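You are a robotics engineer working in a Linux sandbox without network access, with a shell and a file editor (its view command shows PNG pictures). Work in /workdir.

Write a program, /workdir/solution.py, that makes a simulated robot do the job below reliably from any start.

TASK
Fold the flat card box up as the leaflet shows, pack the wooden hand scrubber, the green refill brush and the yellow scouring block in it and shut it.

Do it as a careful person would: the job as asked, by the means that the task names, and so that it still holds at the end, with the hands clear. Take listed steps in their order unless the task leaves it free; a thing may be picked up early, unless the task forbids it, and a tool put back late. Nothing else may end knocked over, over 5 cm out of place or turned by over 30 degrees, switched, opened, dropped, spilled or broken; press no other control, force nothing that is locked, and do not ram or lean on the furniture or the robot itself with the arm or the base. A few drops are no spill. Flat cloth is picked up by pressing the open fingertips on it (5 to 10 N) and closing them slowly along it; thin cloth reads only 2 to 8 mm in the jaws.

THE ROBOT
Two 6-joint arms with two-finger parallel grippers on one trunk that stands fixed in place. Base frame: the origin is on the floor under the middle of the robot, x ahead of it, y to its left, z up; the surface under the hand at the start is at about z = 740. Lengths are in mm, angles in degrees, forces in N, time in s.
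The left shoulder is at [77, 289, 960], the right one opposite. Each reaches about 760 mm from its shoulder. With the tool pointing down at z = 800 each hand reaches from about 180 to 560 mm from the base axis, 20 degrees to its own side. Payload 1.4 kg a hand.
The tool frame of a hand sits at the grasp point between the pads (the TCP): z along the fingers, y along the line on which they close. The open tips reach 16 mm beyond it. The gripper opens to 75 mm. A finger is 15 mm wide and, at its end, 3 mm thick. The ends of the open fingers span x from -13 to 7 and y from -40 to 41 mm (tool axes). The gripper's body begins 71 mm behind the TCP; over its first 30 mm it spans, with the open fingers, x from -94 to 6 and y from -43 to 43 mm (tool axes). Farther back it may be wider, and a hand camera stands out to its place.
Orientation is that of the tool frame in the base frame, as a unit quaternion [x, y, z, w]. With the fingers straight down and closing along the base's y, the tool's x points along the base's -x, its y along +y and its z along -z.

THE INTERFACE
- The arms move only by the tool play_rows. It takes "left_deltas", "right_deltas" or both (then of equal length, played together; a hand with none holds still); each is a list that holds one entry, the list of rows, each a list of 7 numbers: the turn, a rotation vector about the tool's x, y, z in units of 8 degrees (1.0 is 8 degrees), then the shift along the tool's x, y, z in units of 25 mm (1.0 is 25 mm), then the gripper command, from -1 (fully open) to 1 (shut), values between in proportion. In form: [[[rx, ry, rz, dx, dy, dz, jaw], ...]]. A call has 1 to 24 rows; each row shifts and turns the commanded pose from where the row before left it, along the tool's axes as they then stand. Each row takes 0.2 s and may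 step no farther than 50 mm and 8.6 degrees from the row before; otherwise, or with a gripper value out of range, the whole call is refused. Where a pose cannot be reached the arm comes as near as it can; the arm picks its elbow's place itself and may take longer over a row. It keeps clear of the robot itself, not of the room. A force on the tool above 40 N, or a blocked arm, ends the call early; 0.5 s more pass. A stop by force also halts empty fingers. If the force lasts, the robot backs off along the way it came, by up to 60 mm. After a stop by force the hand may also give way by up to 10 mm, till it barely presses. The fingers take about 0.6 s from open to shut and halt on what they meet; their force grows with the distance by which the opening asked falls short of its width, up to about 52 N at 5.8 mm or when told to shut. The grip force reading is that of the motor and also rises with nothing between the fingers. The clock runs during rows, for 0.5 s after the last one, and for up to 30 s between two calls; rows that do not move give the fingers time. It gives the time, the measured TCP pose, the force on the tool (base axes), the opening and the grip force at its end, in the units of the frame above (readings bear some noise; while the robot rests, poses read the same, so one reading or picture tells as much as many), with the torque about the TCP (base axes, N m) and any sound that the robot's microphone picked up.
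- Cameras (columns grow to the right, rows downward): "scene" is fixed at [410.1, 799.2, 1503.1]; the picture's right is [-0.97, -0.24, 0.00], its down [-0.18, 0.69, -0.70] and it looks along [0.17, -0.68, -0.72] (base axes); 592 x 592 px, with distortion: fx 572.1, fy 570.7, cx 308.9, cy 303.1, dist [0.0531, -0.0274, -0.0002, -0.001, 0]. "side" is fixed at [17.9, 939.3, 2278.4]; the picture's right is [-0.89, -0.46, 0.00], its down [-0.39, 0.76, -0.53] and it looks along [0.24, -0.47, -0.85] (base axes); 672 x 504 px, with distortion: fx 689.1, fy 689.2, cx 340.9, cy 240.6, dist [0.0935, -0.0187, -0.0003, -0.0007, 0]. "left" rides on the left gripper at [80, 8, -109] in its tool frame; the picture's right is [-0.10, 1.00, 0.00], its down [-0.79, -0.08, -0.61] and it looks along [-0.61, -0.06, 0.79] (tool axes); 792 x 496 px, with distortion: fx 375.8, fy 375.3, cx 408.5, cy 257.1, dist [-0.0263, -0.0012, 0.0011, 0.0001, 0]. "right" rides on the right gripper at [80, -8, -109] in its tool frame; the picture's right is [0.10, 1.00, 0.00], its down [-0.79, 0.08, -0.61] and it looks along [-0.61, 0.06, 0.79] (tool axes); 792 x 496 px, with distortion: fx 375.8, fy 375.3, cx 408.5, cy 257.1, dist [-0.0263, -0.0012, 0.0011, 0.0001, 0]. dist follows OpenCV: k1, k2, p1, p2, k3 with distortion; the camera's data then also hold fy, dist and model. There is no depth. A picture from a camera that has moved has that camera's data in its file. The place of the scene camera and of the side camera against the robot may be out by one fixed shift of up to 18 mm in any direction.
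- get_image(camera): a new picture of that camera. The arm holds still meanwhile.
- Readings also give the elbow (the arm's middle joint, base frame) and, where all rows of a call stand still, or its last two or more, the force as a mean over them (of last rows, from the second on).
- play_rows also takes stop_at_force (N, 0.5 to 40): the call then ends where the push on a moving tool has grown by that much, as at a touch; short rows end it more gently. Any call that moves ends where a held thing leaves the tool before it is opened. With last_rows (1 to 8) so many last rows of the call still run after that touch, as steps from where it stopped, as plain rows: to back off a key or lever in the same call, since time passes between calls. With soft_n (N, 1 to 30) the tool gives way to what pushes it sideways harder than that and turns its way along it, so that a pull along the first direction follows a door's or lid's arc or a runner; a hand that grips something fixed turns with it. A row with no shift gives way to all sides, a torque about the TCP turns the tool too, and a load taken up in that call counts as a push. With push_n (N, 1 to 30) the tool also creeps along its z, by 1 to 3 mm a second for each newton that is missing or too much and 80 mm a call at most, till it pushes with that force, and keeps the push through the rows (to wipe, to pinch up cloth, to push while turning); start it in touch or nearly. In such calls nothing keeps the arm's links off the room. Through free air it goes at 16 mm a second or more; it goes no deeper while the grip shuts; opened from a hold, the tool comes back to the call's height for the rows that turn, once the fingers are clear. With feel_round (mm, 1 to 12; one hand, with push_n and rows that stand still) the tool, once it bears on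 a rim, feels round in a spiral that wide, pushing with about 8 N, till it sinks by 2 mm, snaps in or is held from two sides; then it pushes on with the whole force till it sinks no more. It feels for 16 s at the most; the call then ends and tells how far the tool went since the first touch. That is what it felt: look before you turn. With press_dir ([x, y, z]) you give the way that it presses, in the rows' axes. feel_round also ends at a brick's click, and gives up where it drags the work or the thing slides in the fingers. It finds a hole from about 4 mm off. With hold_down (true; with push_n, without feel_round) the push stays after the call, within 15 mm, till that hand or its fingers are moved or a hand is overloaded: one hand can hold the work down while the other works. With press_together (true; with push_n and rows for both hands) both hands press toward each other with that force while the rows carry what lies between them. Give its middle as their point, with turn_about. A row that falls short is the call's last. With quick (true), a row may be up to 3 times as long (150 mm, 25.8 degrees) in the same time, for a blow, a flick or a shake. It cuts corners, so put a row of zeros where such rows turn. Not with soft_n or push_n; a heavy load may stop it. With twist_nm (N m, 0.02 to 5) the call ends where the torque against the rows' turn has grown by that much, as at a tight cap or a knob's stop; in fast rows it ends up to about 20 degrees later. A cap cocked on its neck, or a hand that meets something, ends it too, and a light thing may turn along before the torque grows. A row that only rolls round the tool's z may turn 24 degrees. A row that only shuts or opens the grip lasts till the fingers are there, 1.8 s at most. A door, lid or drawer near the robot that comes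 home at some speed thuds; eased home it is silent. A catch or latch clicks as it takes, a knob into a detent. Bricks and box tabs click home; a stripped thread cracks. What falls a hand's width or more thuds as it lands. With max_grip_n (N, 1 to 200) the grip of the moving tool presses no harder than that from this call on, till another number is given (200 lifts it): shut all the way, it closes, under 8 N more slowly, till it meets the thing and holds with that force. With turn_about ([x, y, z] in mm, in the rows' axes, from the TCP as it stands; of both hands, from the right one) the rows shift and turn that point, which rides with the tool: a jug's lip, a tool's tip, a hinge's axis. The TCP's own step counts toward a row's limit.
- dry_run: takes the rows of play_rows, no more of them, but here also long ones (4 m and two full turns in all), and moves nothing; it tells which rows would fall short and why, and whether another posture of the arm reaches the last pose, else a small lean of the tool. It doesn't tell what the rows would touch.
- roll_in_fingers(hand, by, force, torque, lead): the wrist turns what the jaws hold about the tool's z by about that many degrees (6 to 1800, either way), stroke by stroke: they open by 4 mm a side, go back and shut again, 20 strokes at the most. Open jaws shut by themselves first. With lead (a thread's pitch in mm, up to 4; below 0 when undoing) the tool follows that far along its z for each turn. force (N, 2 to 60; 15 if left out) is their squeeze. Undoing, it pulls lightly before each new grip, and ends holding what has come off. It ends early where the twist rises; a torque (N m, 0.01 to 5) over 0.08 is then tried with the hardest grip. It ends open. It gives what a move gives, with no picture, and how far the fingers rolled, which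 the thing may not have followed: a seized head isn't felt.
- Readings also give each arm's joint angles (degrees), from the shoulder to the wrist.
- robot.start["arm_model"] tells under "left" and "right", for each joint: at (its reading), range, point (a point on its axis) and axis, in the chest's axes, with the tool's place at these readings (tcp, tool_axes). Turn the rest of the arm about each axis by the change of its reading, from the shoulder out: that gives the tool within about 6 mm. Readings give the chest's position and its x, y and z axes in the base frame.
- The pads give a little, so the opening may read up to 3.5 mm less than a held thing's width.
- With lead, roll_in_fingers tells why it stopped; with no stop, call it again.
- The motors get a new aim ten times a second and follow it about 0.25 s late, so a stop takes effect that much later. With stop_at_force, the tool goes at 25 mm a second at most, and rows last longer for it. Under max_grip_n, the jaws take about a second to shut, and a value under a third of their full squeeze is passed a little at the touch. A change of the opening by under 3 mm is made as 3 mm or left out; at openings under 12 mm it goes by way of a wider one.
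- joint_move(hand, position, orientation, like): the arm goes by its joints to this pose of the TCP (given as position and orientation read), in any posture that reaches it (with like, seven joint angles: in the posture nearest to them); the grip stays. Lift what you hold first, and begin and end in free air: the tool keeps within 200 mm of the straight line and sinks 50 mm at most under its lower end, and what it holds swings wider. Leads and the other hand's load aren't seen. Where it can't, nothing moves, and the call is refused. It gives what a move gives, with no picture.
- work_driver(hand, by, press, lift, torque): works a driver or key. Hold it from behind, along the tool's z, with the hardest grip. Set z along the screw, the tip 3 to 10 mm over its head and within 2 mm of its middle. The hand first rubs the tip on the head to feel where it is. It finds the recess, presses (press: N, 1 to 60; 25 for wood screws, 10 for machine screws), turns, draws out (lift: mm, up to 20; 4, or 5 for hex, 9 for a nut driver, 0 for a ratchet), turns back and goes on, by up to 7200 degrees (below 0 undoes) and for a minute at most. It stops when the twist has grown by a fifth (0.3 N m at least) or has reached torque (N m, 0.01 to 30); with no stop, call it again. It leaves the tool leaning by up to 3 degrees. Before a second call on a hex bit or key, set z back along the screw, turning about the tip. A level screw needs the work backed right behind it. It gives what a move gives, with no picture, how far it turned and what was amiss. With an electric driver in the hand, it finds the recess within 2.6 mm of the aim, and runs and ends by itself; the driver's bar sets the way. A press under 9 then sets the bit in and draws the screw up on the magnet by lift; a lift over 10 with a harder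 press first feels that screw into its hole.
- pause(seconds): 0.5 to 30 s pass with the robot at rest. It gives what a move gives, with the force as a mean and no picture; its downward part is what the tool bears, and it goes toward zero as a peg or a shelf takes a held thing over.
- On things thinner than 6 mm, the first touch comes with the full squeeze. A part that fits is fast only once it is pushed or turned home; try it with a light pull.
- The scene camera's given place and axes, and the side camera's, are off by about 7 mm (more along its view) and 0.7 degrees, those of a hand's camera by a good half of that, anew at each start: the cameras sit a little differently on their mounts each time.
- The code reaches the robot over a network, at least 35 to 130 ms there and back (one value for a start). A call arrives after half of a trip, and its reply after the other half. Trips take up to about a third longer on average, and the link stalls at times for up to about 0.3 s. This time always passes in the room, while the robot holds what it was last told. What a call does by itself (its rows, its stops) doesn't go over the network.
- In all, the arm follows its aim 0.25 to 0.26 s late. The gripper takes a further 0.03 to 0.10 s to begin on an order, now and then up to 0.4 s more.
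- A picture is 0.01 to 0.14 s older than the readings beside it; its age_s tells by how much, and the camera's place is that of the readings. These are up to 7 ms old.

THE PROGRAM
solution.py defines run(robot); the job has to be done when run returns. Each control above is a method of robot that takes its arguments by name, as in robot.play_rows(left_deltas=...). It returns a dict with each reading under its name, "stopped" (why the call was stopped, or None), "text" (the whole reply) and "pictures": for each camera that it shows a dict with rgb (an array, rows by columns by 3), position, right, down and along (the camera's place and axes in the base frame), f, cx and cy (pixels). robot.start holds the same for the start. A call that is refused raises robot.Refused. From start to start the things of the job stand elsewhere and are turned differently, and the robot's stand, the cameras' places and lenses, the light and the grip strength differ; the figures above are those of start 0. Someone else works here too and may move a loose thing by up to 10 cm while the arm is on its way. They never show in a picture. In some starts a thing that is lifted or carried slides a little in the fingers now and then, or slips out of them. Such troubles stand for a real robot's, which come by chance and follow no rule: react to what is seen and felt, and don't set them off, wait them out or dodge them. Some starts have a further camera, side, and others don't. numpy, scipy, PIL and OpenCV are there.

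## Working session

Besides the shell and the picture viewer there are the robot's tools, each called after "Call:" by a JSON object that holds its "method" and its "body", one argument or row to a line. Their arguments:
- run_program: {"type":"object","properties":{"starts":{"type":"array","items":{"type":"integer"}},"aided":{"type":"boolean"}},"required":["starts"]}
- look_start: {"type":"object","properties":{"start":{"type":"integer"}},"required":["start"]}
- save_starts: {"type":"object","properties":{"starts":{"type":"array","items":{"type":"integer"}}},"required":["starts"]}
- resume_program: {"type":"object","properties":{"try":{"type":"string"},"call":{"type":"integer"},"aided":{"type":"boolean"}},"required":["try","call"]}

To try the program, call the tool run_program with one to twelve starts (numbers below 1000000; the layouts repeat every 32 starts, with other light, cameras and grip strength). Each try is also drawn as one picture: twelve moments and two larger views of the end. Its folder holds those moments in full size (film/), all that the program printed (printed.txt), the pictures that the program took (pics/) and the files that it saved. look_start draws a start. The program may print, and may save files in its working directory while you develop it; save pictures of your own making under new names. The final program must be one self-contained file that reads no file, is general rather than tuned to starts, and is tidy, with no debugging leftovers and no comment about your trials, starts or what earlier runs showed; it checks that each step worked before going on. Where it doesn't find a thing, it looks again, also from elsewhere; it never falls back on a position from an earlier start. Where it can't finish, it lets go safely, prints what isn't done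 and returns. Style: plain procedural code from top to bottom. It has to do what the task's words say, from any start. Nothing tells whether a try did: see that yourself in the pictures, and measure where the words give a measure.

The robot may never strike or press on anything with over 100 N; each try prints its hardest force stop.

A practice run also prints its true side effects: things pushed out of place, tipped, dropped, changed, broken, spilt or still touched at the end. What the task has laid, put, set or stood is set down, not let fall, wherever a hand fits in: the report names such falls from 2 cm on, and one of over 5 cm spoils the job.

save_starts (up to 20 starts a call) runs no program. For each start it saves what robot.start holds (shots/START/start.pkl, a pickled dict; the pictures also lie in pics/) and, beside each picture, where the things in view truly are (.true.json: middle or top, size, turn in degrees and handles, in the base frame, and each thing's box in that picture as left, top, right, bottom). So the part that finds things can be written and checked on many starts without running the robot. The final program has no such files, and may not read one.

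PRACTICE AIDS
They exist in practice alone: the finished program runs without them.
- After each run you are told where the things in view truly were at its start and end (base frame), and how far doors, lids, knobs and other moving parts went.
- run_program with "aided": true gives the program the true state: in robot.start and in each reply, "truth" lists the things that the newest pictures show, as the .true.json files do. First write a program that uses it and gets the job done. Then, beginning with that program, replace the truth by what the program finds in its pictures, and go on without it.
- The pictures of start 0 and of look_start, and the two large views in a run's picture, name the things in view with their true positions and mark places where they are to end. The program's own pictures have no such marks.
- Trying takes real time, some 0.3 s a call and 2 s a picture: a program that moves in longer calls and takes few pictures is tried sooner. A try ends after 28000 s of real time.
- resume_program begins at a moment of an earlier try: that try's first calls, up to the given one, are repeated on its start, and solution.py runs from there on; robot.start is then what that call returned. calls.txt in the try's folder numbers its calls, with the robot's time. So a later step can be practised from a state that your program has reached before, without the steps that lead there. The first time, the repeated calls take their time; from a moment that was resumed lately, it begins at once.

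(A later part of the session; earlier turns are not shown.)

```bash
cd /workdir/dev; cat g_see.py h_start.py
```

```text
# ---------------------------------------------------------------- pictures

def camera_pose(picture):
    T = shift(picture['position'])
    T[:3, :3] = Rotation.from_matrix(np.transpose([picture[axis] for axis in ('right', 'down', 'along')])).as_matrix()
    return T


def pixels(view, X, pose=None):
    """Where points appear in a view."""
    X = apply(inv(view['pose'] if pose is None else pose), X)
    x, y = np.moveaxis(np.clip(X[..., :2] / np.maximum(X[..., 2:], 1), -2, 2), -1, 0)
    k1, k2, p1, p2, k3 = view.get('dist', [0] * 5)
    r2 = np.minimum(x * x + y * y, 2)
    gain = 1 + r2 * (k1 + r2 * (k2 + r2 * k3))
    return vec(view['f'] * (x * gain + 2 * p1 * x * y + p2 * (r2 + 2 * x * x)) + view['cx'],
               view.get('fy', view['f']) * (y * gain + 2 * p2 * x * y + p1 * (r2 + 2 * y * y)) + view['cy'])


def sample(image, at):
    return map_coordinates(image, [at[..., 1], at[..., 0]], order=1)


def make_view(picture, pose):
    """Adds the brightness, two colour measures that shade leaves alone, and where no arm is in the way."""
    red, green, blue = np.moveaxis(np.log(cv2.GaussianBlur(picture['rgb'].astype(np.float32), (0, 0), .9) + 8), -1, 0)
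    view = dict(picture, pose=pose, light=green, warm=red - green, tone=green - .45 * red - .55 * blue)
    view['open'] = np.pad(np.ones(np.array(red.shape) - 6, np.float32), 3)
    for h in HANDS:
        middles, radii = arm_balls(h, S[h]['q'], opening(h))
        for X, at, r in zip(apply(inv(pose), middles), pixels(view, middles), radii):
            if X[2] > r + 30 and norm(X[:2]) < 1.6 * X[2]:
                cv2.circle(view['open'], at.astype(int).tolist(), int(view['f'] * (r + 6) / X[2]) + 2, 0, -1)
    return view


def take_picture(camera):
    reply = S['robot'].get_image(camera=camera)
    listen(reply)
    return reply['pictures'][camera]


def take_view(h):
    picture = take_picture(h)
    return dict(make_view(picture, true_pose(h) @ S[h]['mount']), hand=h, q=S[h]['q'])


def peak(strength, offsets):
    """For each row, the place and the height of its highest hump."""
    top = strength.max(1)
    weights = np.maximum(strength - .6 * top[:, None], 0) * (np.abs(offsets - offsets[strength.argmax(1), None]) < 3)
    return weights @ offsets / (weights.sum(1) + 1e-9), top


def robust_step(J, miss, scale, sigma, prior, spread):
    """The step that best takes out these misses and the priors' misses, heedless of outliers, with its covariance."""
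    step = np.zeros(len(prior))
    for widen in (3, 2, 1.4, 1, 1, 1):
        weights = 1 / (1 + ((miss - J @ step) / (scale * widen))**2)**2 / sigma**2
        covariance = inv(J.T @ (J * weights[:, None]) + np.diag(spread**-2.))
        step = covariance @ (J.T @ (weights * miss) + prior / spread**2)
    return step, covariance


# ---------------------------------------------------------------- finding the box in pictures

WIDE = (20, 14, 10, 7, 5, 4, 4)  # pixels searched for an edge, round by round


def panel_model(name):
    """The planes that bound a panel, and points with their directions along its rim."""
    corners = np.c_[PANELS[name][3], np.zeros(len(PANELS[name][3]))]
    planes, points, ways = [(0, 0, 1, -CARD), (0, 0, -1, 0)], [], []
    for a, b in zip(corners, np.roll(corners, -1, 0)):
        way = (b - a) / norm(b - a)
        planes.append((way[1], -way[0], 0, way[0] * a[1] - way[1] * a[0]))
        for X in a + np.arange(4, norm(b - a) - 3, 7)[:, None] * way:
            on_tab = X[1] < -187 and 33 < abs(X[0]) < 74
            if not on_tab:
                points.append(X)
                ways.append(way)
    return np.array(planes, float), np.array(points), np.array(ways)


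MODELS = {name: panel_model(name) for name in PANELS}


def cast(eye, targets, poses):
    """How far along the way from the eye to each target the box is met (1 at the target), and its normal there."""
    depth, normals = np.full(len(targets), np.inf), np.zeros((len(targets), 3))
    for name, T in poses.items():
        planes = MODELS[name][0] @ inv(T)
        rate = (targets - eye) @ planes[:, :3].T + 1e-9
        t = -(planes[:, :3] @ eye + planes[:, 3]) / rate
        enter = np.where(rate < 0, t, 0)
        near = enter.max(1)
        met = (near < np.where(rate > 0, t, np.inf).min(1)) & (near < depth)
        depth[met], normals[met] = near[met], planes[enter[met].argmax(1), :3]
    return depth, normals


def box_edges(view, box, names=PANELS):
    """Points of the box's edges that a view should show: their panel, place on the blank, place in the room, the way
    across the edge (outward on the silhouette), and whether they are on the silhouette."""
    poses, eye = panel_poses(box), view['pose'][:3, 3]
    rims = [(name, z) for name in names for z in (0, CARD / 2, CARD)]
    panel = np.concatenate([[list(PANELS).index(name)] * len(MODELS[name][1]) for name, _ in rims])
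    flat = np.vstack([MODELS[name][1] + z * UP for name, z in rims])
    X = np.vstack([apply(poses[name], MODELS[name][1] + z * UP) for name, z in rims])
    across = np.cross(X - eye, np.vstack([MODELS[name][2] @ poses[name][:3, :3].T for name, _ in rims]))
    steep = norm(across) / norm(X - eye) > .25
    across /= norm(across)[:, None]
    shown = steep & (sample(view['open'], pixels(view, X)) > .99)
    panel, flat, X, across = panel[shown], flat[shown], X[shown], across[shown]
    depth, normals = cast(eye, (X + np.multiply.outer([-4, -.4, .4, 4], across)).reshape(-1, 3), poses)
    met, normals = np.isfinite(depth).reshape(4, -1), normals.reshape(4, -1, 3)
    behind = (np.minimum(depth, 9).reshape(4, -1) - 1) * norm(X - eye)
    middle = flat[:, 2] == CARD / 2
    on_table = eye[0] + (X[:, 0] - eye[0]) * (eye[2] - TABLE) / np.maximum(eye[2] - X[:, 2], 1) > S['edge'] + 5
    outer = ~middle & on_table & (met[0] == met[1]) & (met[2] == met[3]) & (met[1] != met[2])
    inner = middle & met.all(0) & (np.abs(behind[1:3].min(0)) < 5) & ((normals[0] * normals[3]).sum(1) < .8)
    across[met[3]] *= -1
    return [part[outer | inner] for part in (panel, flat, X, across, outer)]


def edge_profiles(view, X, across, outer, reach):
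    """The edges' pixels and normals, offsets along these, and how strong an edge there is at each (1 is plain)."""
    at = pixels(view, X)
    normal = pixels(view, X + across) - at
    normal /= norm(normal)[:, None]
    offsets = np.arange(-reach - 2, reach + 2.1, .5)
    grid = at[:, None] + offsets[:, None] * normal[:, None] + np.multiply.outer([-2, 0, 2], normal[:, None, ::-1] * [1, -1])
    tone, light, free = (sample(view[key], grid).mean(0) for key in ('tone', 'light', 'open'))
    strength = np.where(outer[:, None], (tone[:, :-8] - tone[:, 8:]) / .06, np.abs(light[:, :-8] - light[:, 8:]) / .2)
    return at, normal, offsets[4:-4], strength * (np.minimum(free[:, :-8], free[:, 8:]) > .99)


def fit_box(views, box, spreads, camera_spread=(1.5, .3), reaches=(14, 10, 7, 5, 4, 4)):
    """Adjusts the named values of the box's state, each within its spread, and the cameras' poses to the pictures.
    Gives the state, the cameras' poses, the covariance and, for each view, which silhouette points were found."""
    keys, prior = list(spreads), np.array([box[key] for key in spreads], float)
    n, about = len(keys), np.array([0, 0, 150.])
    spread = np.r_[list(spreads.values()), np.tile(np.repeat(camera_spread, 3), len(views))]
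    x = np.zeros(len(spread))
    for reach in reaches:
        varied = {**box, **dict(zip(keys, (prior + x[:n] + np.eye(n + 1, n, -1) * .1).T))}
        poses = np.stack([np.broadcast_to(T, (n + 1, 4, 4)) for T in panel_poses(varied).values()], 1)
        rows, found = [], []
        for i, view in enumerate(views):
            own = slice(n + 6 * i, n + 6 * i + 6)
            cameras = [view['pose'] @ nudge(x[own] + step, about) for step in np.eye(7, 6, -1) * .1]
            view = dict(view, pose=cameras[0])
            panel, flat, X, across, outer = box_edges(view, {**box, **dict(zip(keys, prior + x[:n]))})
            at, normal, offsets, strength = edge_profiles(view, X, across, outer, reach)
            miss, top = peak(strength * (1 - .3 * (offsets / reach)**2), offsets)
            J = np.zeros((len(X), len(x)))
            moved = np.einsum('knij,nj->kni', poses[1:, panel, :3], np.c_[flat, np.ones(len(X))])
            J[:, :n] = ((pixels(view, moved) - at) * normal).sum(-1).T * 10
            J[:, own] = ((pixels(view, X, np.array(cameras[1:])) - at) * normal).sum(-1).T * 10
            rows.append((J[top > .5], miss[top > .5], np.where(outer, 1, 2.5)[top > .5]))
            found.append(((top > .5) & (np.abs(miss) < 2))[outer])
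        J, miss, loose = join(*rows)
        step, covariance = robust_step(J, miss, max(reach / 3, 1.5) * np.sqrt(loose), 1.5 * loose, -x, spread)
        x += step
    cameras = [view['pose'] @ nudge(x[n + 6 * i:n + 6 * i + 6], about) for i, view in enumerate(views)]
    return {**box, **dict(zip(keys, prior + x[:n]))}, cameras, covariance, found


def with_angles(box, names, angles):
    """The state with these creases at one angle, or at one each."""
    return {**box, **dict(zip(names, np.broadcast_to(angles, len(names))))}


def scan_angles(views, box, names, angles):
    """The state, of those with the creases at these angles, in which their panels' edges stand out best."""
    moving = [name for name, (parent, *_) in PANELS.items() if name in names or parent in names or 'tip' in names]
    scores = np.zeros(len(angles))
    for i, angle in enumerate(angles):
        for view in views:
            _, _, X, across, outer = box_edges(view, with_angles(box, names, angle), moving)
            scores[i] += (np.minimum(edge_profiles(view, X, across, outer, 3)[3].max(1, initial=0), 1.2) - .45).sum()
    return with_angles(box, names, angles[scores.argmax()])


def locate_box(views, box, shifts, turns):
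    """The state, of those shifted and turned by so much, whose silhouette parts card from table best."""
    probes = []
    for view in views:
        eye, poses = view['pose'][:3, 3], panel_poses(box)
        X = apply(blank_pose(box), np.mgrid[-210:211:15, -250:381:15, 3:4].reshape(3, -1).T)
        met = np.isfinite(cast(eye, X, poses)[0]).reshape(29, -1).astype(np.uint8)
        band = cv2.morphologyEx(met, cv2.MORPH_GRADIENT, np.ones((5, 5))).ravel() > 0
        probes.append((apply(inv(blank_pose(box)), X[band]), met.ravel()[band] * 2. - 1))

    def score(P):
        total = 0
        for view, (X, sign) in zip(views, probes):
            at = pixels(view, apply(blank_pose(dict(zip(PLACE, P.T))), X))
            tone, free = sample(view['tone'], at), sample(view['open'], at) * (sample(view['light'], at) > 3.7)
            level = (tone * free).sum(1, keepdims=True) / (free.sum(1, keepdims=True) + 1)
            total = total + (np.clip(tone - level, -.04, .04) * free) @ sign
        return total

    steps = np.arange(-shifts, shifts + 1, 25)
    grid = vec(*np.meshgrid(steps, steps, np.arange(-turns, turns + 1, 10))).reshape(-1, 3) + [box['x'], box['y'], box['yaw']]
    scores = np.concatenate([score(part) for part in np.array_split(grid, len(grid) // 500 + 1)])
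    best, _ = max((search(score, P - [25, 25, 10], P + [25, 25, 10]) for P in grid[np.argsort(-scores)[:3]]), key=lambda r: r[1])
    return {**box, 'x': best[0], 'y': best[1], 'yaw': wrap(best[2])}


# ---------------------------------------------------------------- learning the hands' errors and the room

FINGER_OUTLINE = np.array([(10.43, 65.19, -67.67), (8.59, 44.35, -12.76), (8.06, 39.81, 15.39), (6.82, 37.48, 15.48),
                           (-4.24, 37.41, 15.2), (-38.49, 37.6, -28.85)])  # open jaws, tool frame
FINGER_SPANS = [(.35, .9, 8), (.1, .92, 8), (.35, .65, 2), (.2, .8, 4), (.05, .6, 8)]
CAL_SPREAD = np.array([.6, .6, .6, 3, 2, 3, 12, 12, 8, 1.5, 1.5, 1.5])
CAL_VIEWS = [  # point of the blank; the camera's lean ahead, lean to its own side, roll and distance
    ((0, 60), (-10, 30, 0, 330)), ((-40, -40), (10, 5, -60, 220)), ((40, 120), (-35, 15, 50, 220)),
    ((0, 60), (0, 55, 40, 380)), ((0, 140), (20, 35, -20, 230)), ((40, -30), (-25, -15, 10, 220)),
    ((0, 40), (-35, 40, -50, 270))]


def fit_mount(view, mount):
    """The camera's pose in the tool frame, from the open fingers' outline, and the share of that which was found."""
    ways = np.repeat(np.diff(FINGER_OUTLINE, axis=0), [n for *_, n in FINGER_SPANS], 0)
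    X = np.vstack([np.linspace(a + (b - a) * t0, a + (b - a) * t1, n)
                   for a, b, (t0, t1, n) in zip(FINGER_OUTLINE, FINGER_OUTLINE[1:], FINGER_SPANS)])
    sign = np.repeat([1, -1], len(X))
    X, ways = np.vstack([X, X * [1, -1, 1]]), np.vstack([ways, ways * [1, -1, 1]])
    grey, x = cv2.GaussianBlur(view['rgb'].mean(2), (0, 0), .7), np.zeros(6)
    for reach in (30, 15, 8, 5, 3, 3):
        poses = np.array([nudge(x + step, mount[:3, 3]) @ mount for step in np.eye(7, 6, -1) * .1])
        at, *moved = pixels(view, X, poses)
        normal = (pixels(view, X + ways / 100, poses[0]) - at)[:, ::-1] * [-1, 1]
        normal *= (sign / norm(normal))[:, None]
        offsets = np.arange(-reach - 1.5, reach + 1.6, .25)
        level = sample(grey, at[:, None] + offsets[:, None] * normal[:, None])
        inside, outside = level[:, :-12], level[:, 12:]
        miss, top = peak((outside - inside) * (inside < np.maximum(60, .6 * outside)), offsets[6:-6])
        J = ((np.array(moved) - at) * normal).sum(-1).T * 10
        x += robust_step(J[top > 18], miss[top > 18], max(reach / 3, 1), .5, -x, np.repeat([10, .5], 3))[0]
    return np.mean((top > 18) & (np.abs(miss) < .7)), nudge(x, mount[:3, 3]) @ mount


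def find_blank(views):
    """The flat blank's state, wherever it lies, and the number of its outline's points that were found."""
    def found(box):
        return sum(fit_box([view], locate_box([view], box, 50, 10), {}, (15, 3), WIDE)[3][0].sum() for view in views)

    flat = dict.fromkeys(['tip', *list(PANELS)[1:]], 0.)
    boxes = [locate_box(views, dict(flat, x=430, y=100, yaw=yaw), 275, 40) for yaw in (0, 90, 180, -90)]
    return max(((box, found(box)) for box in boxes), key=lambda pair: pair[1])


def viewpoint(h, points, wanted, other=None):
    """Joint angles that show the camera these points, as near as can be to the wanted leans, roll and distance."""
    points = np.reshape(points, (-1, 3))
    wanted = np.r_[np.multiply(wanted, [1, SIDE[h], SIDE[h], 1]), 20]

    def poses(P):
        return shift(points.mean(0)) @ leaning(P) @ shift(vec(0, 0, -P[..., 3])) @ ry(P[..., 4]) @ shift(-S[h]['mount'][:3, 3])

    def score(P):
        q, X = joints(h, poses(P)), apply(inv(poses(P) @ S[h]['mount']), points)
        across, down = np.abs(X[..., 0] / X[..., 2]), X[..., 1] / X[..., 2]
        beside_fingers = across - .1 - .7 * down
        shown = np.clip(np.min([.98 - across, down + .64, .28 - down, beside_fingers], 0) / .05, -1, 1).mean(1)
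        return (3 * merit(q, clearance(h, q, 75, other=other), 50) + 10 * shown
                - (((P - wanted) / (30, 30, 60, 80, 10))**2).sum(1))

    return joints(h, poses(search(score, wanted - [45, 45, 130, 20, 12], wanted + [45, 45, 130, 150, 12])[0]))


def fit_arms(sightings):
    """Fits both arms' errors and the blank's place to sightings of hand, joints, camera pose over the blank and its
    covariance. Gives the sightings' misses in standard deviations."""
    noise, about = np.diag(np.repeat([1.2, .35], 3)**2), shift([0, 0, 150])

    def misses(x):
        B, cal, rows = blank_pose(dict(zip(PLACE, x[24:]))), dict(left=x[:12], right=x[12:24]), []
        for h, q, camera, covariance in sightings:
            D = inv(B @ camera @ about) @ true_pose(h, q, cal[h]) @ S[h]['mount'] @ about
            rows.append(np.linalg.solve(np.linalg.cholesky(covariance + noise), np.r_[D[:3, 3], turn_of(D)]))
        return np.array(rows)

    x = np.r_[S['left']['cal'], S['right']['cal'], [S['box'][key] for key in PLACE]]
    x = least_squares(lambda x: np.r_[misses(x).ravel(), x[:24] / np.tile(CAL_SPREAD, 2)], x, loss='soft_l1').x
    S['left']['cal'], S['right']['cal'] = x[:12], x[12:24]
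    S['box'].update(zip(PLACE, x[24:]))
    return np.abs(misses(x)).max(1)


def calibrate():
    """Looks at the flat blank from many postures. Gives the views, or None if they disagree."""
    sightings, views, best = [], [], {h: 0 for h in HANDS}
    for h, series in (('left', CAL_VIEWS[:3]), ('right', CAL_VIEWS), ('left', CAL_VIEWS[3:])):
        park(OTHER[h])
        for point, wanted in series:
            travel(h, viewpoint(h, apply(blank_pose(), [*point, 0]), wanted), 75)
            view = take_view(h)
            share, mount = fit_mount(view, inv(read_pose(h)) @ camera_pose(view))
            if share > best[h]:
                best[h], S[h]['mount'] = share, mount
            fits = [fit_box([view], box, {}, (15, 3), WIDE) for box in (S['box'], locate_box([view], S['box'], 100, 30))]
            box, (camera,), covariance, (found,) = max(fits, key=lambda fit: fit[3][0].sum())
            debug('  cal view', h, found.sum(), len(found), np.sqrt(np.diag(covariance)), 'mount', round(share, 2))
            if found.sum() > max(40, .6 * len(found)):
                sightings.append((h, view['q'], inv(blank_pose(box)) @ camera, covariance))
                views.append(view)
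                misses = fit_arms(sightings)
    enough = all(sum(view['hand'] == h for view in views) >= 4 for h in HANDS)
    debug('cal', S['left']['cal'], S['right']['cal'], len(views), misses)
    if enough and (misses > 4).sum() < 3:
        return [dict(view, pose=blank_pose() @ camera) for view, (_, _, camera, _), miss in zip(views, sightings, misses) if miss < 4]


def footprint(box, names=PANELS):
    """The cells of the grid over which these panels are."""
    cells = np.zeros(GRID.shape[:2], np.uint8)
    for name, T in panel_poses(box).items():
        if name in names:
            corners = apply(T, [(*corner, 0) for corner in PANELS[name][3]])
            cv2.fillConvexPoly(cells, cell_of(corners)[:, ::-1].round().astype(np.int32), 1)
    return cells > 0


def survey(views):
    """Maps the table's near edge and how far each place is from anything but bare table."""
    blank = footprint(S['box'])
    near = distance_transform_edt(~blank) * 5
    tints = []
    for view in views:
        at, eye = pixels(view, GRID), view['pose'][:3, 3]
        warm = sample(view['warm'], at)
        shown = (sample(view['open'], at) > .99) & (sample(view['light'], at) > 3.5) & (norm(GRID - eye) < 2.7 * (eye[2] - TABLE))
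        ring = shown & (near > 15) & (near < 90) & (GRID[..., 0] > 330)
        if ring.sum() > 100:
            tints.append(np.ma.array(warm - np.percentile(warm[ring], 70), mask=~shown))
    tint = np.ma.median(np.ma.array(tints), 0)
    wood = np.ma.masked_where((near < 15) | (np.abs(GRID[..., 1] - 75) > 400), tint > -.07)
    rows = binary_opening(wood.filled(False).sum(1) > np.maximum(.4 * wood.count(1), 15), iterations=2)
    S['edge'] = GRID[rows.argmax(), 0, 0]
    free = (near < 6) | (GRID[..., 0] < S['edge'] + 15)
    bare = binary_opening(binary_closing((np.abs(tint + .02) < .1).filled(False) | free), iterations=6) | free
    low = np.min([norm(GRID - S[name][:3, 3]) for name in ITEMS], 0) < 140
    S['clutter'] = [(height, np.maximum(distance_transform_edt(free) * 5 - 5, 0)) for height, free in ((26, bare), (60, bare | low))]
    debug('edge', S['edge'])


def start_up(robot):
    S.update(robot=robot, attempt=0, clicks=0, clutter=[], edge=0, loose=set(), unsure=[], seated=False, packed={})
    for h in HANDS:
        S[h] = dict(cal=np.zeros(12), load=np.zeros(6), gap=75)
    read(robot.start)
    pictures = robot.start['pictures']
    for h in HANDS:
        S[h].update(command=S[h]['q'], mount=inv(read_pose(h)) @ camera_pose(pictures[h]))
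    views = [make_view(pictures[camera], camera_pose(pictures[camera])) for camera in ('scene', 'left')]
    for _ in range(3):
        S['box'], found = find_blank(views)
        debug('blank', found, [round(S['box'][key]) for key in PLACE])
        views = found > 120 and calibrate()
        if views:
            break
        for h in HANDS:
            travel(h, viewpoint(h, (430, 100 * SIDE[h], TABLE), (-10, 25, 0, 380), other_arm(h)))
        scene = take_picture('scene')
        views = [make_view(scene, camera_pose(scene)), take_view('left'), take_view('right')]
    else:
        raise Setback('the flat box was not found')
    new = []
    for name in ITEMS:
        new += find_item(name, new)
    for h, y in (('right', -120), ('left', 250)):
        park(OTHER[h])
        travel(h, viewpoint(h, vec([200, 200, 400, 400], y + np.array([-130, 130, -130, 130]), TABLE), (0, 10, 0, 380)), 0)
        new.append(take_view(h))
    scene = take_picture('scene')
    survey(views + new + [make_view(scene, camera_pose(scene))])
```

```bash
cd /workdir/dev; cat i_items.py j_look.py k_main.py harness.py
```

```text
# ---------------------------------------------------------------- finding the things to pack

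def prism(length, width, bottom, top):
    """The corners of a block, or points round a disc where length and width are the same."""
    a = np.arange(0, 360, 20)
    plan = vec(cosd(a), sind(a)) if length == width else np.array([(1, 1), (1, -1), (-1, -1), (-1, 1)])
    return np.vstack([np.c_[plan * [length / 2, width / 2], np.full(len(plan), z)] for z in (bottom, top)])


ITEMS = {  # width, the part that stands out in a picture, place and turn in the box
    'yellow scouring block': (45, prism(75, 45, 0, 20), (-41, 4), 90),
    'green refill brush': (49, prism(48, 48, 0, 20), (26, 33), 0),
    'wooden hand scrubber': (32, prism(70, 24, 14, 20), (35, -20), 0)}


def patches(view, name, floor):
    """The pixels and the middle of each patch of about a thing's size that is dark like the scrubber's bristles,
    or yellow-green like the other two things."""
    shown = view['open'] > .99
    if 'scrubber' in name:
        light = np.where(shown, view['light'], np.median(view['light'][shown]))
        contrast = (cv2.medianBlur((light * 45).astype(np.uint8), 151) / 45 - light) / .4
    else:
        contrast = (view['tone'] - np.median(view['tone'][shown])) / .15
    places = GRID[(norm(GRID - [430, 0, TABLE]) < 470) & (GRID[..., 0] < 760)]
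    at = pixels(view, places + (floor - TABLE + 12) * UP)
    for level in (.65, 1, 1.4):
        marks = binary_opening(binary_fill_holes((contrast > level) & shown), iterations=2)
        labels = cv2.connectedComponents(marks.astype(np.uint8))[1]
        on_table = map_coordinates(labels, [at[..., 1], at[..., 0]], order=0)
        areas = np.bincount(on_table) * 25 / np.ptp(ITEMS[name][1][:, :2], axis=0).prod()
        for label in np.flatnonzero((areas > .45) & (areas < 2.4)):
            yield *np.nonzero(labels == label), places[on_table == label, :2].mean(0)


def spot_item(view, name, floor=TABLE + 4):
    """How well the best patch of a view has the thing's shape, and the thing's pose there."""
    corners, best = ITEMS[name][1], (0, None)
    for rows, columns, (x, y) in patches(view, name, floor):
        origin = np.array([columns.min(), rows.min()]) - 30
        patch = np.zeros((np.ptp(rows) + 60, np.ptp(columns) + 60), np.uint8)
        patch[rows - origin[1], columns - origin[0]] = 1

        def poses(P):
            return shift(vec(P[..., 0], P[..., 1], floor)) @ rz(P[..., 2])

        def overlap(outline):
            hull = cv2.convexHull(((outline - origin) * 16).astype(np.int32))
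            drawn = cv2.fillConvexPoly(0 * patch, hull, 1, shift=4)
            return np.count_nonzero(drawn & patch) / np.count_nonzero(drawn | patch)

        P, share = search(lambda P: np.array([overlap(outline) for outline in pixels(view, apply(poses(P), corners))]),
                          (x - 8, y - 8, -100), (x + 8, y + 8, 100))
        whole = sample(view['open'], pixels(view, apply(poses(P), corners * 1.1))).min() > .99
        best = max(best, (share if whole else min(share, .75), poses(P)), key=first)
    return best


def find_item(name, views=()):
    """Finds a thing in these views, or else in new ones: of whatever looked like it, and of more and more of the
    table. Gives the new views."""
    places = [(S[name][:3, 3], (-15, 10, 0, 290))] if name in S else []
    places += [((440, -170, TABLE), (-15, 10, roll, 440)) for roll in (0, 70)]
    places += [((x, y, TABLE), (-15, 15, roll, 400)) for x, y, roll in ((580, -150, 0), (300, -200, -50), (430, 150, 0))]
    new, seen = [], []
    while True:
        share, pose = max((spot_item(view, name) for view in new[-1:] or views), key=first, default=(0, None))
        debug('spot', name, round(share, 2), share and pose[:2, 3])
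        if share > .8:
            S[name] = pose
            return new
        if share > .45 and len(seen) < 4 and all(norm(pose[:3, 3] - place) > 30 for place in seen):
            seen.append(pose[:3, 3])
            places.insert(0, (seen[-1], (-15, 10, 0, 330)))
        if not places:
            raise Setback(f'the {name} was not found')
        travel('right', viewpoint('right', *places.pop(0), other_arm('right')), 0)
        new.append(take_view('right'))


# ---------------------------------------------------------------- keeping track of the box

ANGLES = np.arange(0, 113, 4)
LOOKS = [(-10, 30, 0, 340), (-30, 15, 50, 400), (10, 40, -50, 400)]


def track(views, box):
    """Fits the box to the views; the creases just worked are searched over their whole range. Gives the state and
    the share of its silhouette that was found."""
    place = dict(x=12, y=12, yaw=5)
    box = fit_box(views, box, place, reaches=(20, 14, 10, 7))[0]
    for names, angles in S['unsure']:
        box = scan_angles(views, box, names, angles)
    loose = {name: 5 for name in sorted(S['loose']) if box[name] != 0}
    box, _, _, found = fit_box(views, box, {**place, **loose}, reaches=(10, 7, 5, 4, 4))
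    if box['tip']:
        box['tip'] = box['back wall'] = (box['tip'] + box['back wall']) / 2
    return box, sum(f.sum() for f in found) / (sum(len(f) for f in found) + 1)


def look():
    """Finds the box anew with both hands' cameras, from other places if need be."""
    S['loose'].update(name for names, _ in S['unsure'] for name in names)
    shown = [(S['box'], S['loose'] | {'base'})]
    shown += [(with_angles(S['box'], names, angle), names) for names, angles in S['unsure'] for angle in angles[[0, -1]]]
    points = np.vstack([apply(T, RIM[name]) for box, names in shown for name, T in panel_poses(box).items() if name in names])
    for wanted in LOOKS:
        left = viewpoint('left', points, wanted)
        right = viewpoint('right', points, wanted, arm_balls('left', left, 75))
        travel('right', right, 0)
        travel('left', left, 0)
        views = [take_view(h) for h in HANDS]
        debug_views(views, True)
        box, share = track(views, S['box'])
        if share < .7:
            box, share = max((box, share), track(views, locate_box(views, S['box'], 125, 40)), key=lambda pair: pair[1])
        debug_box('look %.2f' % share, box)
        if share > .55:
            S.update(box=box, unsure=[])
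            return
    raise Setback('the box is not to be seen as it should be')


def approach(h, T, distance, gap):
    """Goes to within this distance of a pose and makes sure from there that the box is where it was."""
    travel(h, joints(h, stand_off(h, T, distance)), gap)
    view = take_view(h)
    box, _, _, (found,) = fit_box([view], S['box'], dict(x=4, y=4, yaw=2))
    debug_views([view], None)
    debug_box('glance %s %d/%d' % (h, found.sum(), len(found)), box, False)
    if len(found) > 25 and found.mean() < .3 or norm((blank_pose(box) - blank_pose())[:3, 3]) > 12:
        raise Setback('the box has moved')
    S['box'] = box


# ---------------------------------------------------------------- the job

def withdraw():
    """Takes the load off both hands, frees the fingers and backs them off."""
    for h in sorted(HANDS, key=lambda h: 'holds' in S[h]):
        S[h].pop('holds', None)
        try:
            unload(h)
            if opening(h) > 1:
                set_gap(h, min(opening(h) + 20, 75))
            if apply(true_pose(h), TIP)[2] < TABLE + 110 or clearance(h, S[h]['q'], opening(h)) < 30:
                back_off(h, 70)
        except Setback as setback:
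            print(setback)


def work(names, plan, act, goal, home, done):
    """Works on these creases till done(name, tries) holds for each, looking after every stroke. Where the arms
    can't do any of them as the box lies, it is moved toward home; a crease that springs back is bent farther."""
    tries, attempts, goals = dict.fromkeys(names, 0), dict.fromkeys(names, 0), dict.fromkeys(names, goal)

    def choose():
        plans = []
        for name in left:
            plans += [(*plan(h, name, goals[name]), name) for h in HANDS]
            if max(plans, key=first)[0] > GOOD:
                break
        return max(plans, key=first)

    for _ in range(2 * len(names) + 8):
        left = sorted((name for name in names if not done(name, tries[name])), key=attempts.get)
        if not left:
            return
        name, S['attempt'] = left[0], attempts[left[0]]
        try:
            value, *how, name = choose()
            if value < GOOD:
                debug('  in place', name, round(value, 2))
                relocate(home, lambda: choose()[0], value)
                value, *how, name = choose()
            if value < POOR:
                raise Setback(f'the {name} is out of reach')
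            debug('==', name, goals[name], *[a for a in how if np.size(a) < 9], round(value, 2))
            S['attempt'] = attempts[name]
            act(name, goals[name], *how)
            tries[name] += 1
            look()
            if goal > 100 and S['box'][name] > 60:
                goals[name] = min(goals[name] + 6, 168)
        except Setback as setback:
            print(setback)
            withdraw()
            look()
        attempts[name] += 1
    if not all(done(name, tries[name]) for name in left):
        raise Setback(f'the {" and the ".join(left)} could not be folded')


def reaches(angle):
    """The test that a crease has got so far; one that springs back each time is let off a little."""
    return lambda name, tries: S['box'][name] > angle - 4 * min(max(tries - 1, 0), 3)


def pack_all():
    for _ in range(12):
        left = [name for name in ITEMS if name not in S['packed']]
        if not left:
            return
        try:
            pack_next(next((name for name in left if best_grasp(name, S[name])[0] > GOOD), left[0]))
        except Setback as setback:
            print(setback)
            withdraw()
            look()
            work(['lid'], plan_shut, lambda *_: None, 0, LID_HOME, lambda _, tries: tries)
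    raise Setback(f'the {" and the ".join(left)} could not be packed')


EAR_HOME, FRONT_HOME, TIP_HOME = (405, 100, -95), (380, 100, 0), (390, 110, -35)
WING_HOME, LID_HOME = (290, 110, -100), (390, 110, -8)
STEPS = [
    ('folding the sides up', lambda: work(SIDES, plan_side, fold_side, 151, EAR_HOME, reaches(78))),
    ('folding the ears in', lambda: work(EARS, plan_ear, fold_ear, 160, EAR_HOME, reaches(72))),
    ('setting the sides upright', lambda: work(SIDES, plan_upright, set_upright, 93, EAR_HOME, lambda name, tries: tries or S['box'][name] > 83)),
    ('rolling the front wall', lambda: work(['front wall'], plan_front, fold_front, 0, FRONT_HOME, lambda *_: S['seated'])),
    ('folding the back wall', lambda: work(['back wall'], plan_tipping, tip_tray, 0, TIP_HOME, reaches(22))),
    ('folding the wings in', lambda: work(WINGS, plan_side, fold_side, 160, WING_HOME, reaches(86))),
    ('laying the tray down', lambda: work(['base'], plan_lowering, lower_tray, 0, LID_HOME, lambda *_: not S['box']['tip'])),
    ('folding the flap in', lambda: work(['lid flap'], plan_flap, fold_flap, 0, LID_HOME, reaches(28))),
    ('packing', pack_all),
    ('shutting the lid', lambda: work(['lid'], plan_shut, shut_lid, 0, LID_HOME, reaches(82)))]


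def run(robot):
    done = 0
    try:
        done = debug_resume(robot) if RESUME else start_up(robot) or checkpoint('0') or 0
        for _, step in STEPS[done:STOP]:
            step()
            done += 1
            checkpoint(str(done))
    except Setback as setback:
        print(f'{setback}. Not done:', ', '.join(name for name, _ in STEPS[done:]))
        withdraw()
    for h in HANDS:
        park(h)

import os, pickle, time, builtins
np.set_printoptions(suppress=True, linewidth=200, precision=1)
MOCK = os.getcwd() == '/tmp/mock'; T0 = time.time(); TRUTH = {}; COUNT = [0]
def debug(*a, **k):
    if MOCK: return builtins.print(*a, **k)
    with open('log.txt', 'a') as f: builtins.print(*a, **k, file=f)
def print(*a): debug('PRINT', *a)
def debug_reply():
    r = S['reply']
    if r.get('heard') or r['stopped'] or 'out of reach' in r['text']:
        debug('  ODD', r.get('heard'), r['stopped'], [l[:150] for l in r['text'].split('\n') if 'out of reach' in l])
        if r['stopped'] and 'held thing' not in r['stopped']:
            import traceback
            debug('     ', [f.name for f in traceback.extract_stack()[-7:-2]], *[(np.delete(r[h + '_joint angles'], 2), r[h + '_wrist_force']) for h in HANDS])
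def take_picture(camera):
    g = S['robot'].get_image(camera=camera); listen(g)
    if TRUTH.get('t') != S['reply']['t']: TRUTH.clear()
    TRUTH.update({t['name']: t for t in g.get('truth', [])}, t=S['reply']['t'])
    return g['pictures'][camera]
def saved(): return {k: v for k, v in S.items() if k not in ('robot', 'reply')}
def checkpoint(name):
    r = S['robot'].pause(seconds=.5); read(r)
    pickle.dump(saved(), open(f'ck_{name}.pkl', 'wb')); debug('CHECKPOINT', name, r['t'], 'real %.0f' % (time.time() - T0), 'cpu %.0f' % time.process_time())
def debug_resume(robot):
    import glob, re
    runs = [d for d in glob.glob('/workdir/runs/%s*' % RESUME[0]) if MOCK and d.endswith(RESUME[0]) or not MOCK and os.path.exists(d + '/log.txt') and any(abs(float(t) - robot.start['t']) < .3 for t in re.findall('CHECKPOINT %d (\\S+)' % RESUME[1], open(d + '/log.txt').read()))]
    S.update(pickle.load(open('%s/ck_%d.pkl' % (runs[0], RESUME[1]), 'rb'))); S['robot'] = robot; S.setdefault('attempt', 0)
    if MOCK: robot.mock_sync(S)
    read(robot.start)
    return RESUME[1]
SHORT = {'left side':'LS','right side':'RS','left front ear':'LF','right front ear':'RF','left back ear':'LB','right back ear':'RB','front wall':'FW','wall top':'WT','inner wall':'IW','back wall':'BW','lid':'LID','lid flap':'FL','left lid wing':'LW','right lid wing':'RW'}
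def true_box(T, box):
    now = {n: T['flat card box ' + n]['now'] for n in SHORT if 'flat card box ' + n in T}
    seen = {n: T[k]['centre'] for n in PANELS for k in ['flat card box' + (' ' + n) * (n != 'base')] if k in T}
    if len(seen) < 3: return None, now
    K = PLACE + ('tip',) * bool(box['tip']); x0 = np.array([box[k] for k in K], float)
    def f(x):
        Ps = panel_poses({**box, **now, **dict(zip(K, x))})
        return np.concatenate([apply(Ps[n], [*(np.min(PANELS[n][3], 0) + np.max(PANELS[n][3], 0)) / 2, 1.5]) - c for n, c in seen.items()] + [(x - x0) * .01])
    return dict(zip(K, least_squares(f, x0, loss='soft_l1').x)), now
def debug_box(tag, box, angles=True):
    p, now = true_box(TRUTH, box)
    o = '  #%d %s at %.0f %.0f %.0f' % (COUNT[0], tag, *[box[k] for k in PLACE])
    if p: o += ' err %s' % np.array([box[k] - p[k] for k in p])
    if angles: o += ' ' + ' '.join('%s=%.0f' % (SHORT[n], box[n]) + ('(%.0f)' % now[n] if n in now and abs(now[n] - box[n]) > 2.5 else '') for n in SHORT if abs(box[n]) > .5 or abs(now.get(n, 0)) > 2.5)
    debug(o)
def debug_views(views, worked):
    COUNT[0] += 1
    if MOCK: return
    V = [dict({k: x for k, x in v.items() if k not in ('rgb', 'light', 'warm', 'tone', 'open')}, png=cv2.imencode('.png', v['rgb'])[1]) for v in views]
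    pickle.dump(dict(S={k: v for k, v in saved().items() if k != 'clutter'}, views=V, worked=worked, truth=dict(TRUTH)), open('v%03d.pkl' % COUNT[0], 'wb'))
def show(tag, h=None, tip=TIP, cam=None):
    o = '    ' + tag
    if cam and SHOWS and not MOCK:
        pic = take_picture(cam); COUNT[0] += 1
        cv2.imwrite('s%03d_%s.png' % (COUNT[0], tag.split()[0]), pic['rgb'][..., ::-1])
        p, now = true_box(TRUTH, S['box'])
        if p: o += ' err %s' % np.array([S['box'][k] - p[k] for k in p])
        o += ' ' + ' '.join('%s=%.0f' % (SHORT[n], v) for n, v in now.items() if abs(v - S['box'][n]) > 2.5)
    if h: o += ' tip %s F %s' % (apply(inv(blank_pose()) @ true_pose(h), tip).round(1), (blank_pose()[:3, :3].T @ np.array(S['reply'][h + '_wrist_force'])).round(0))
    debug(o)
```

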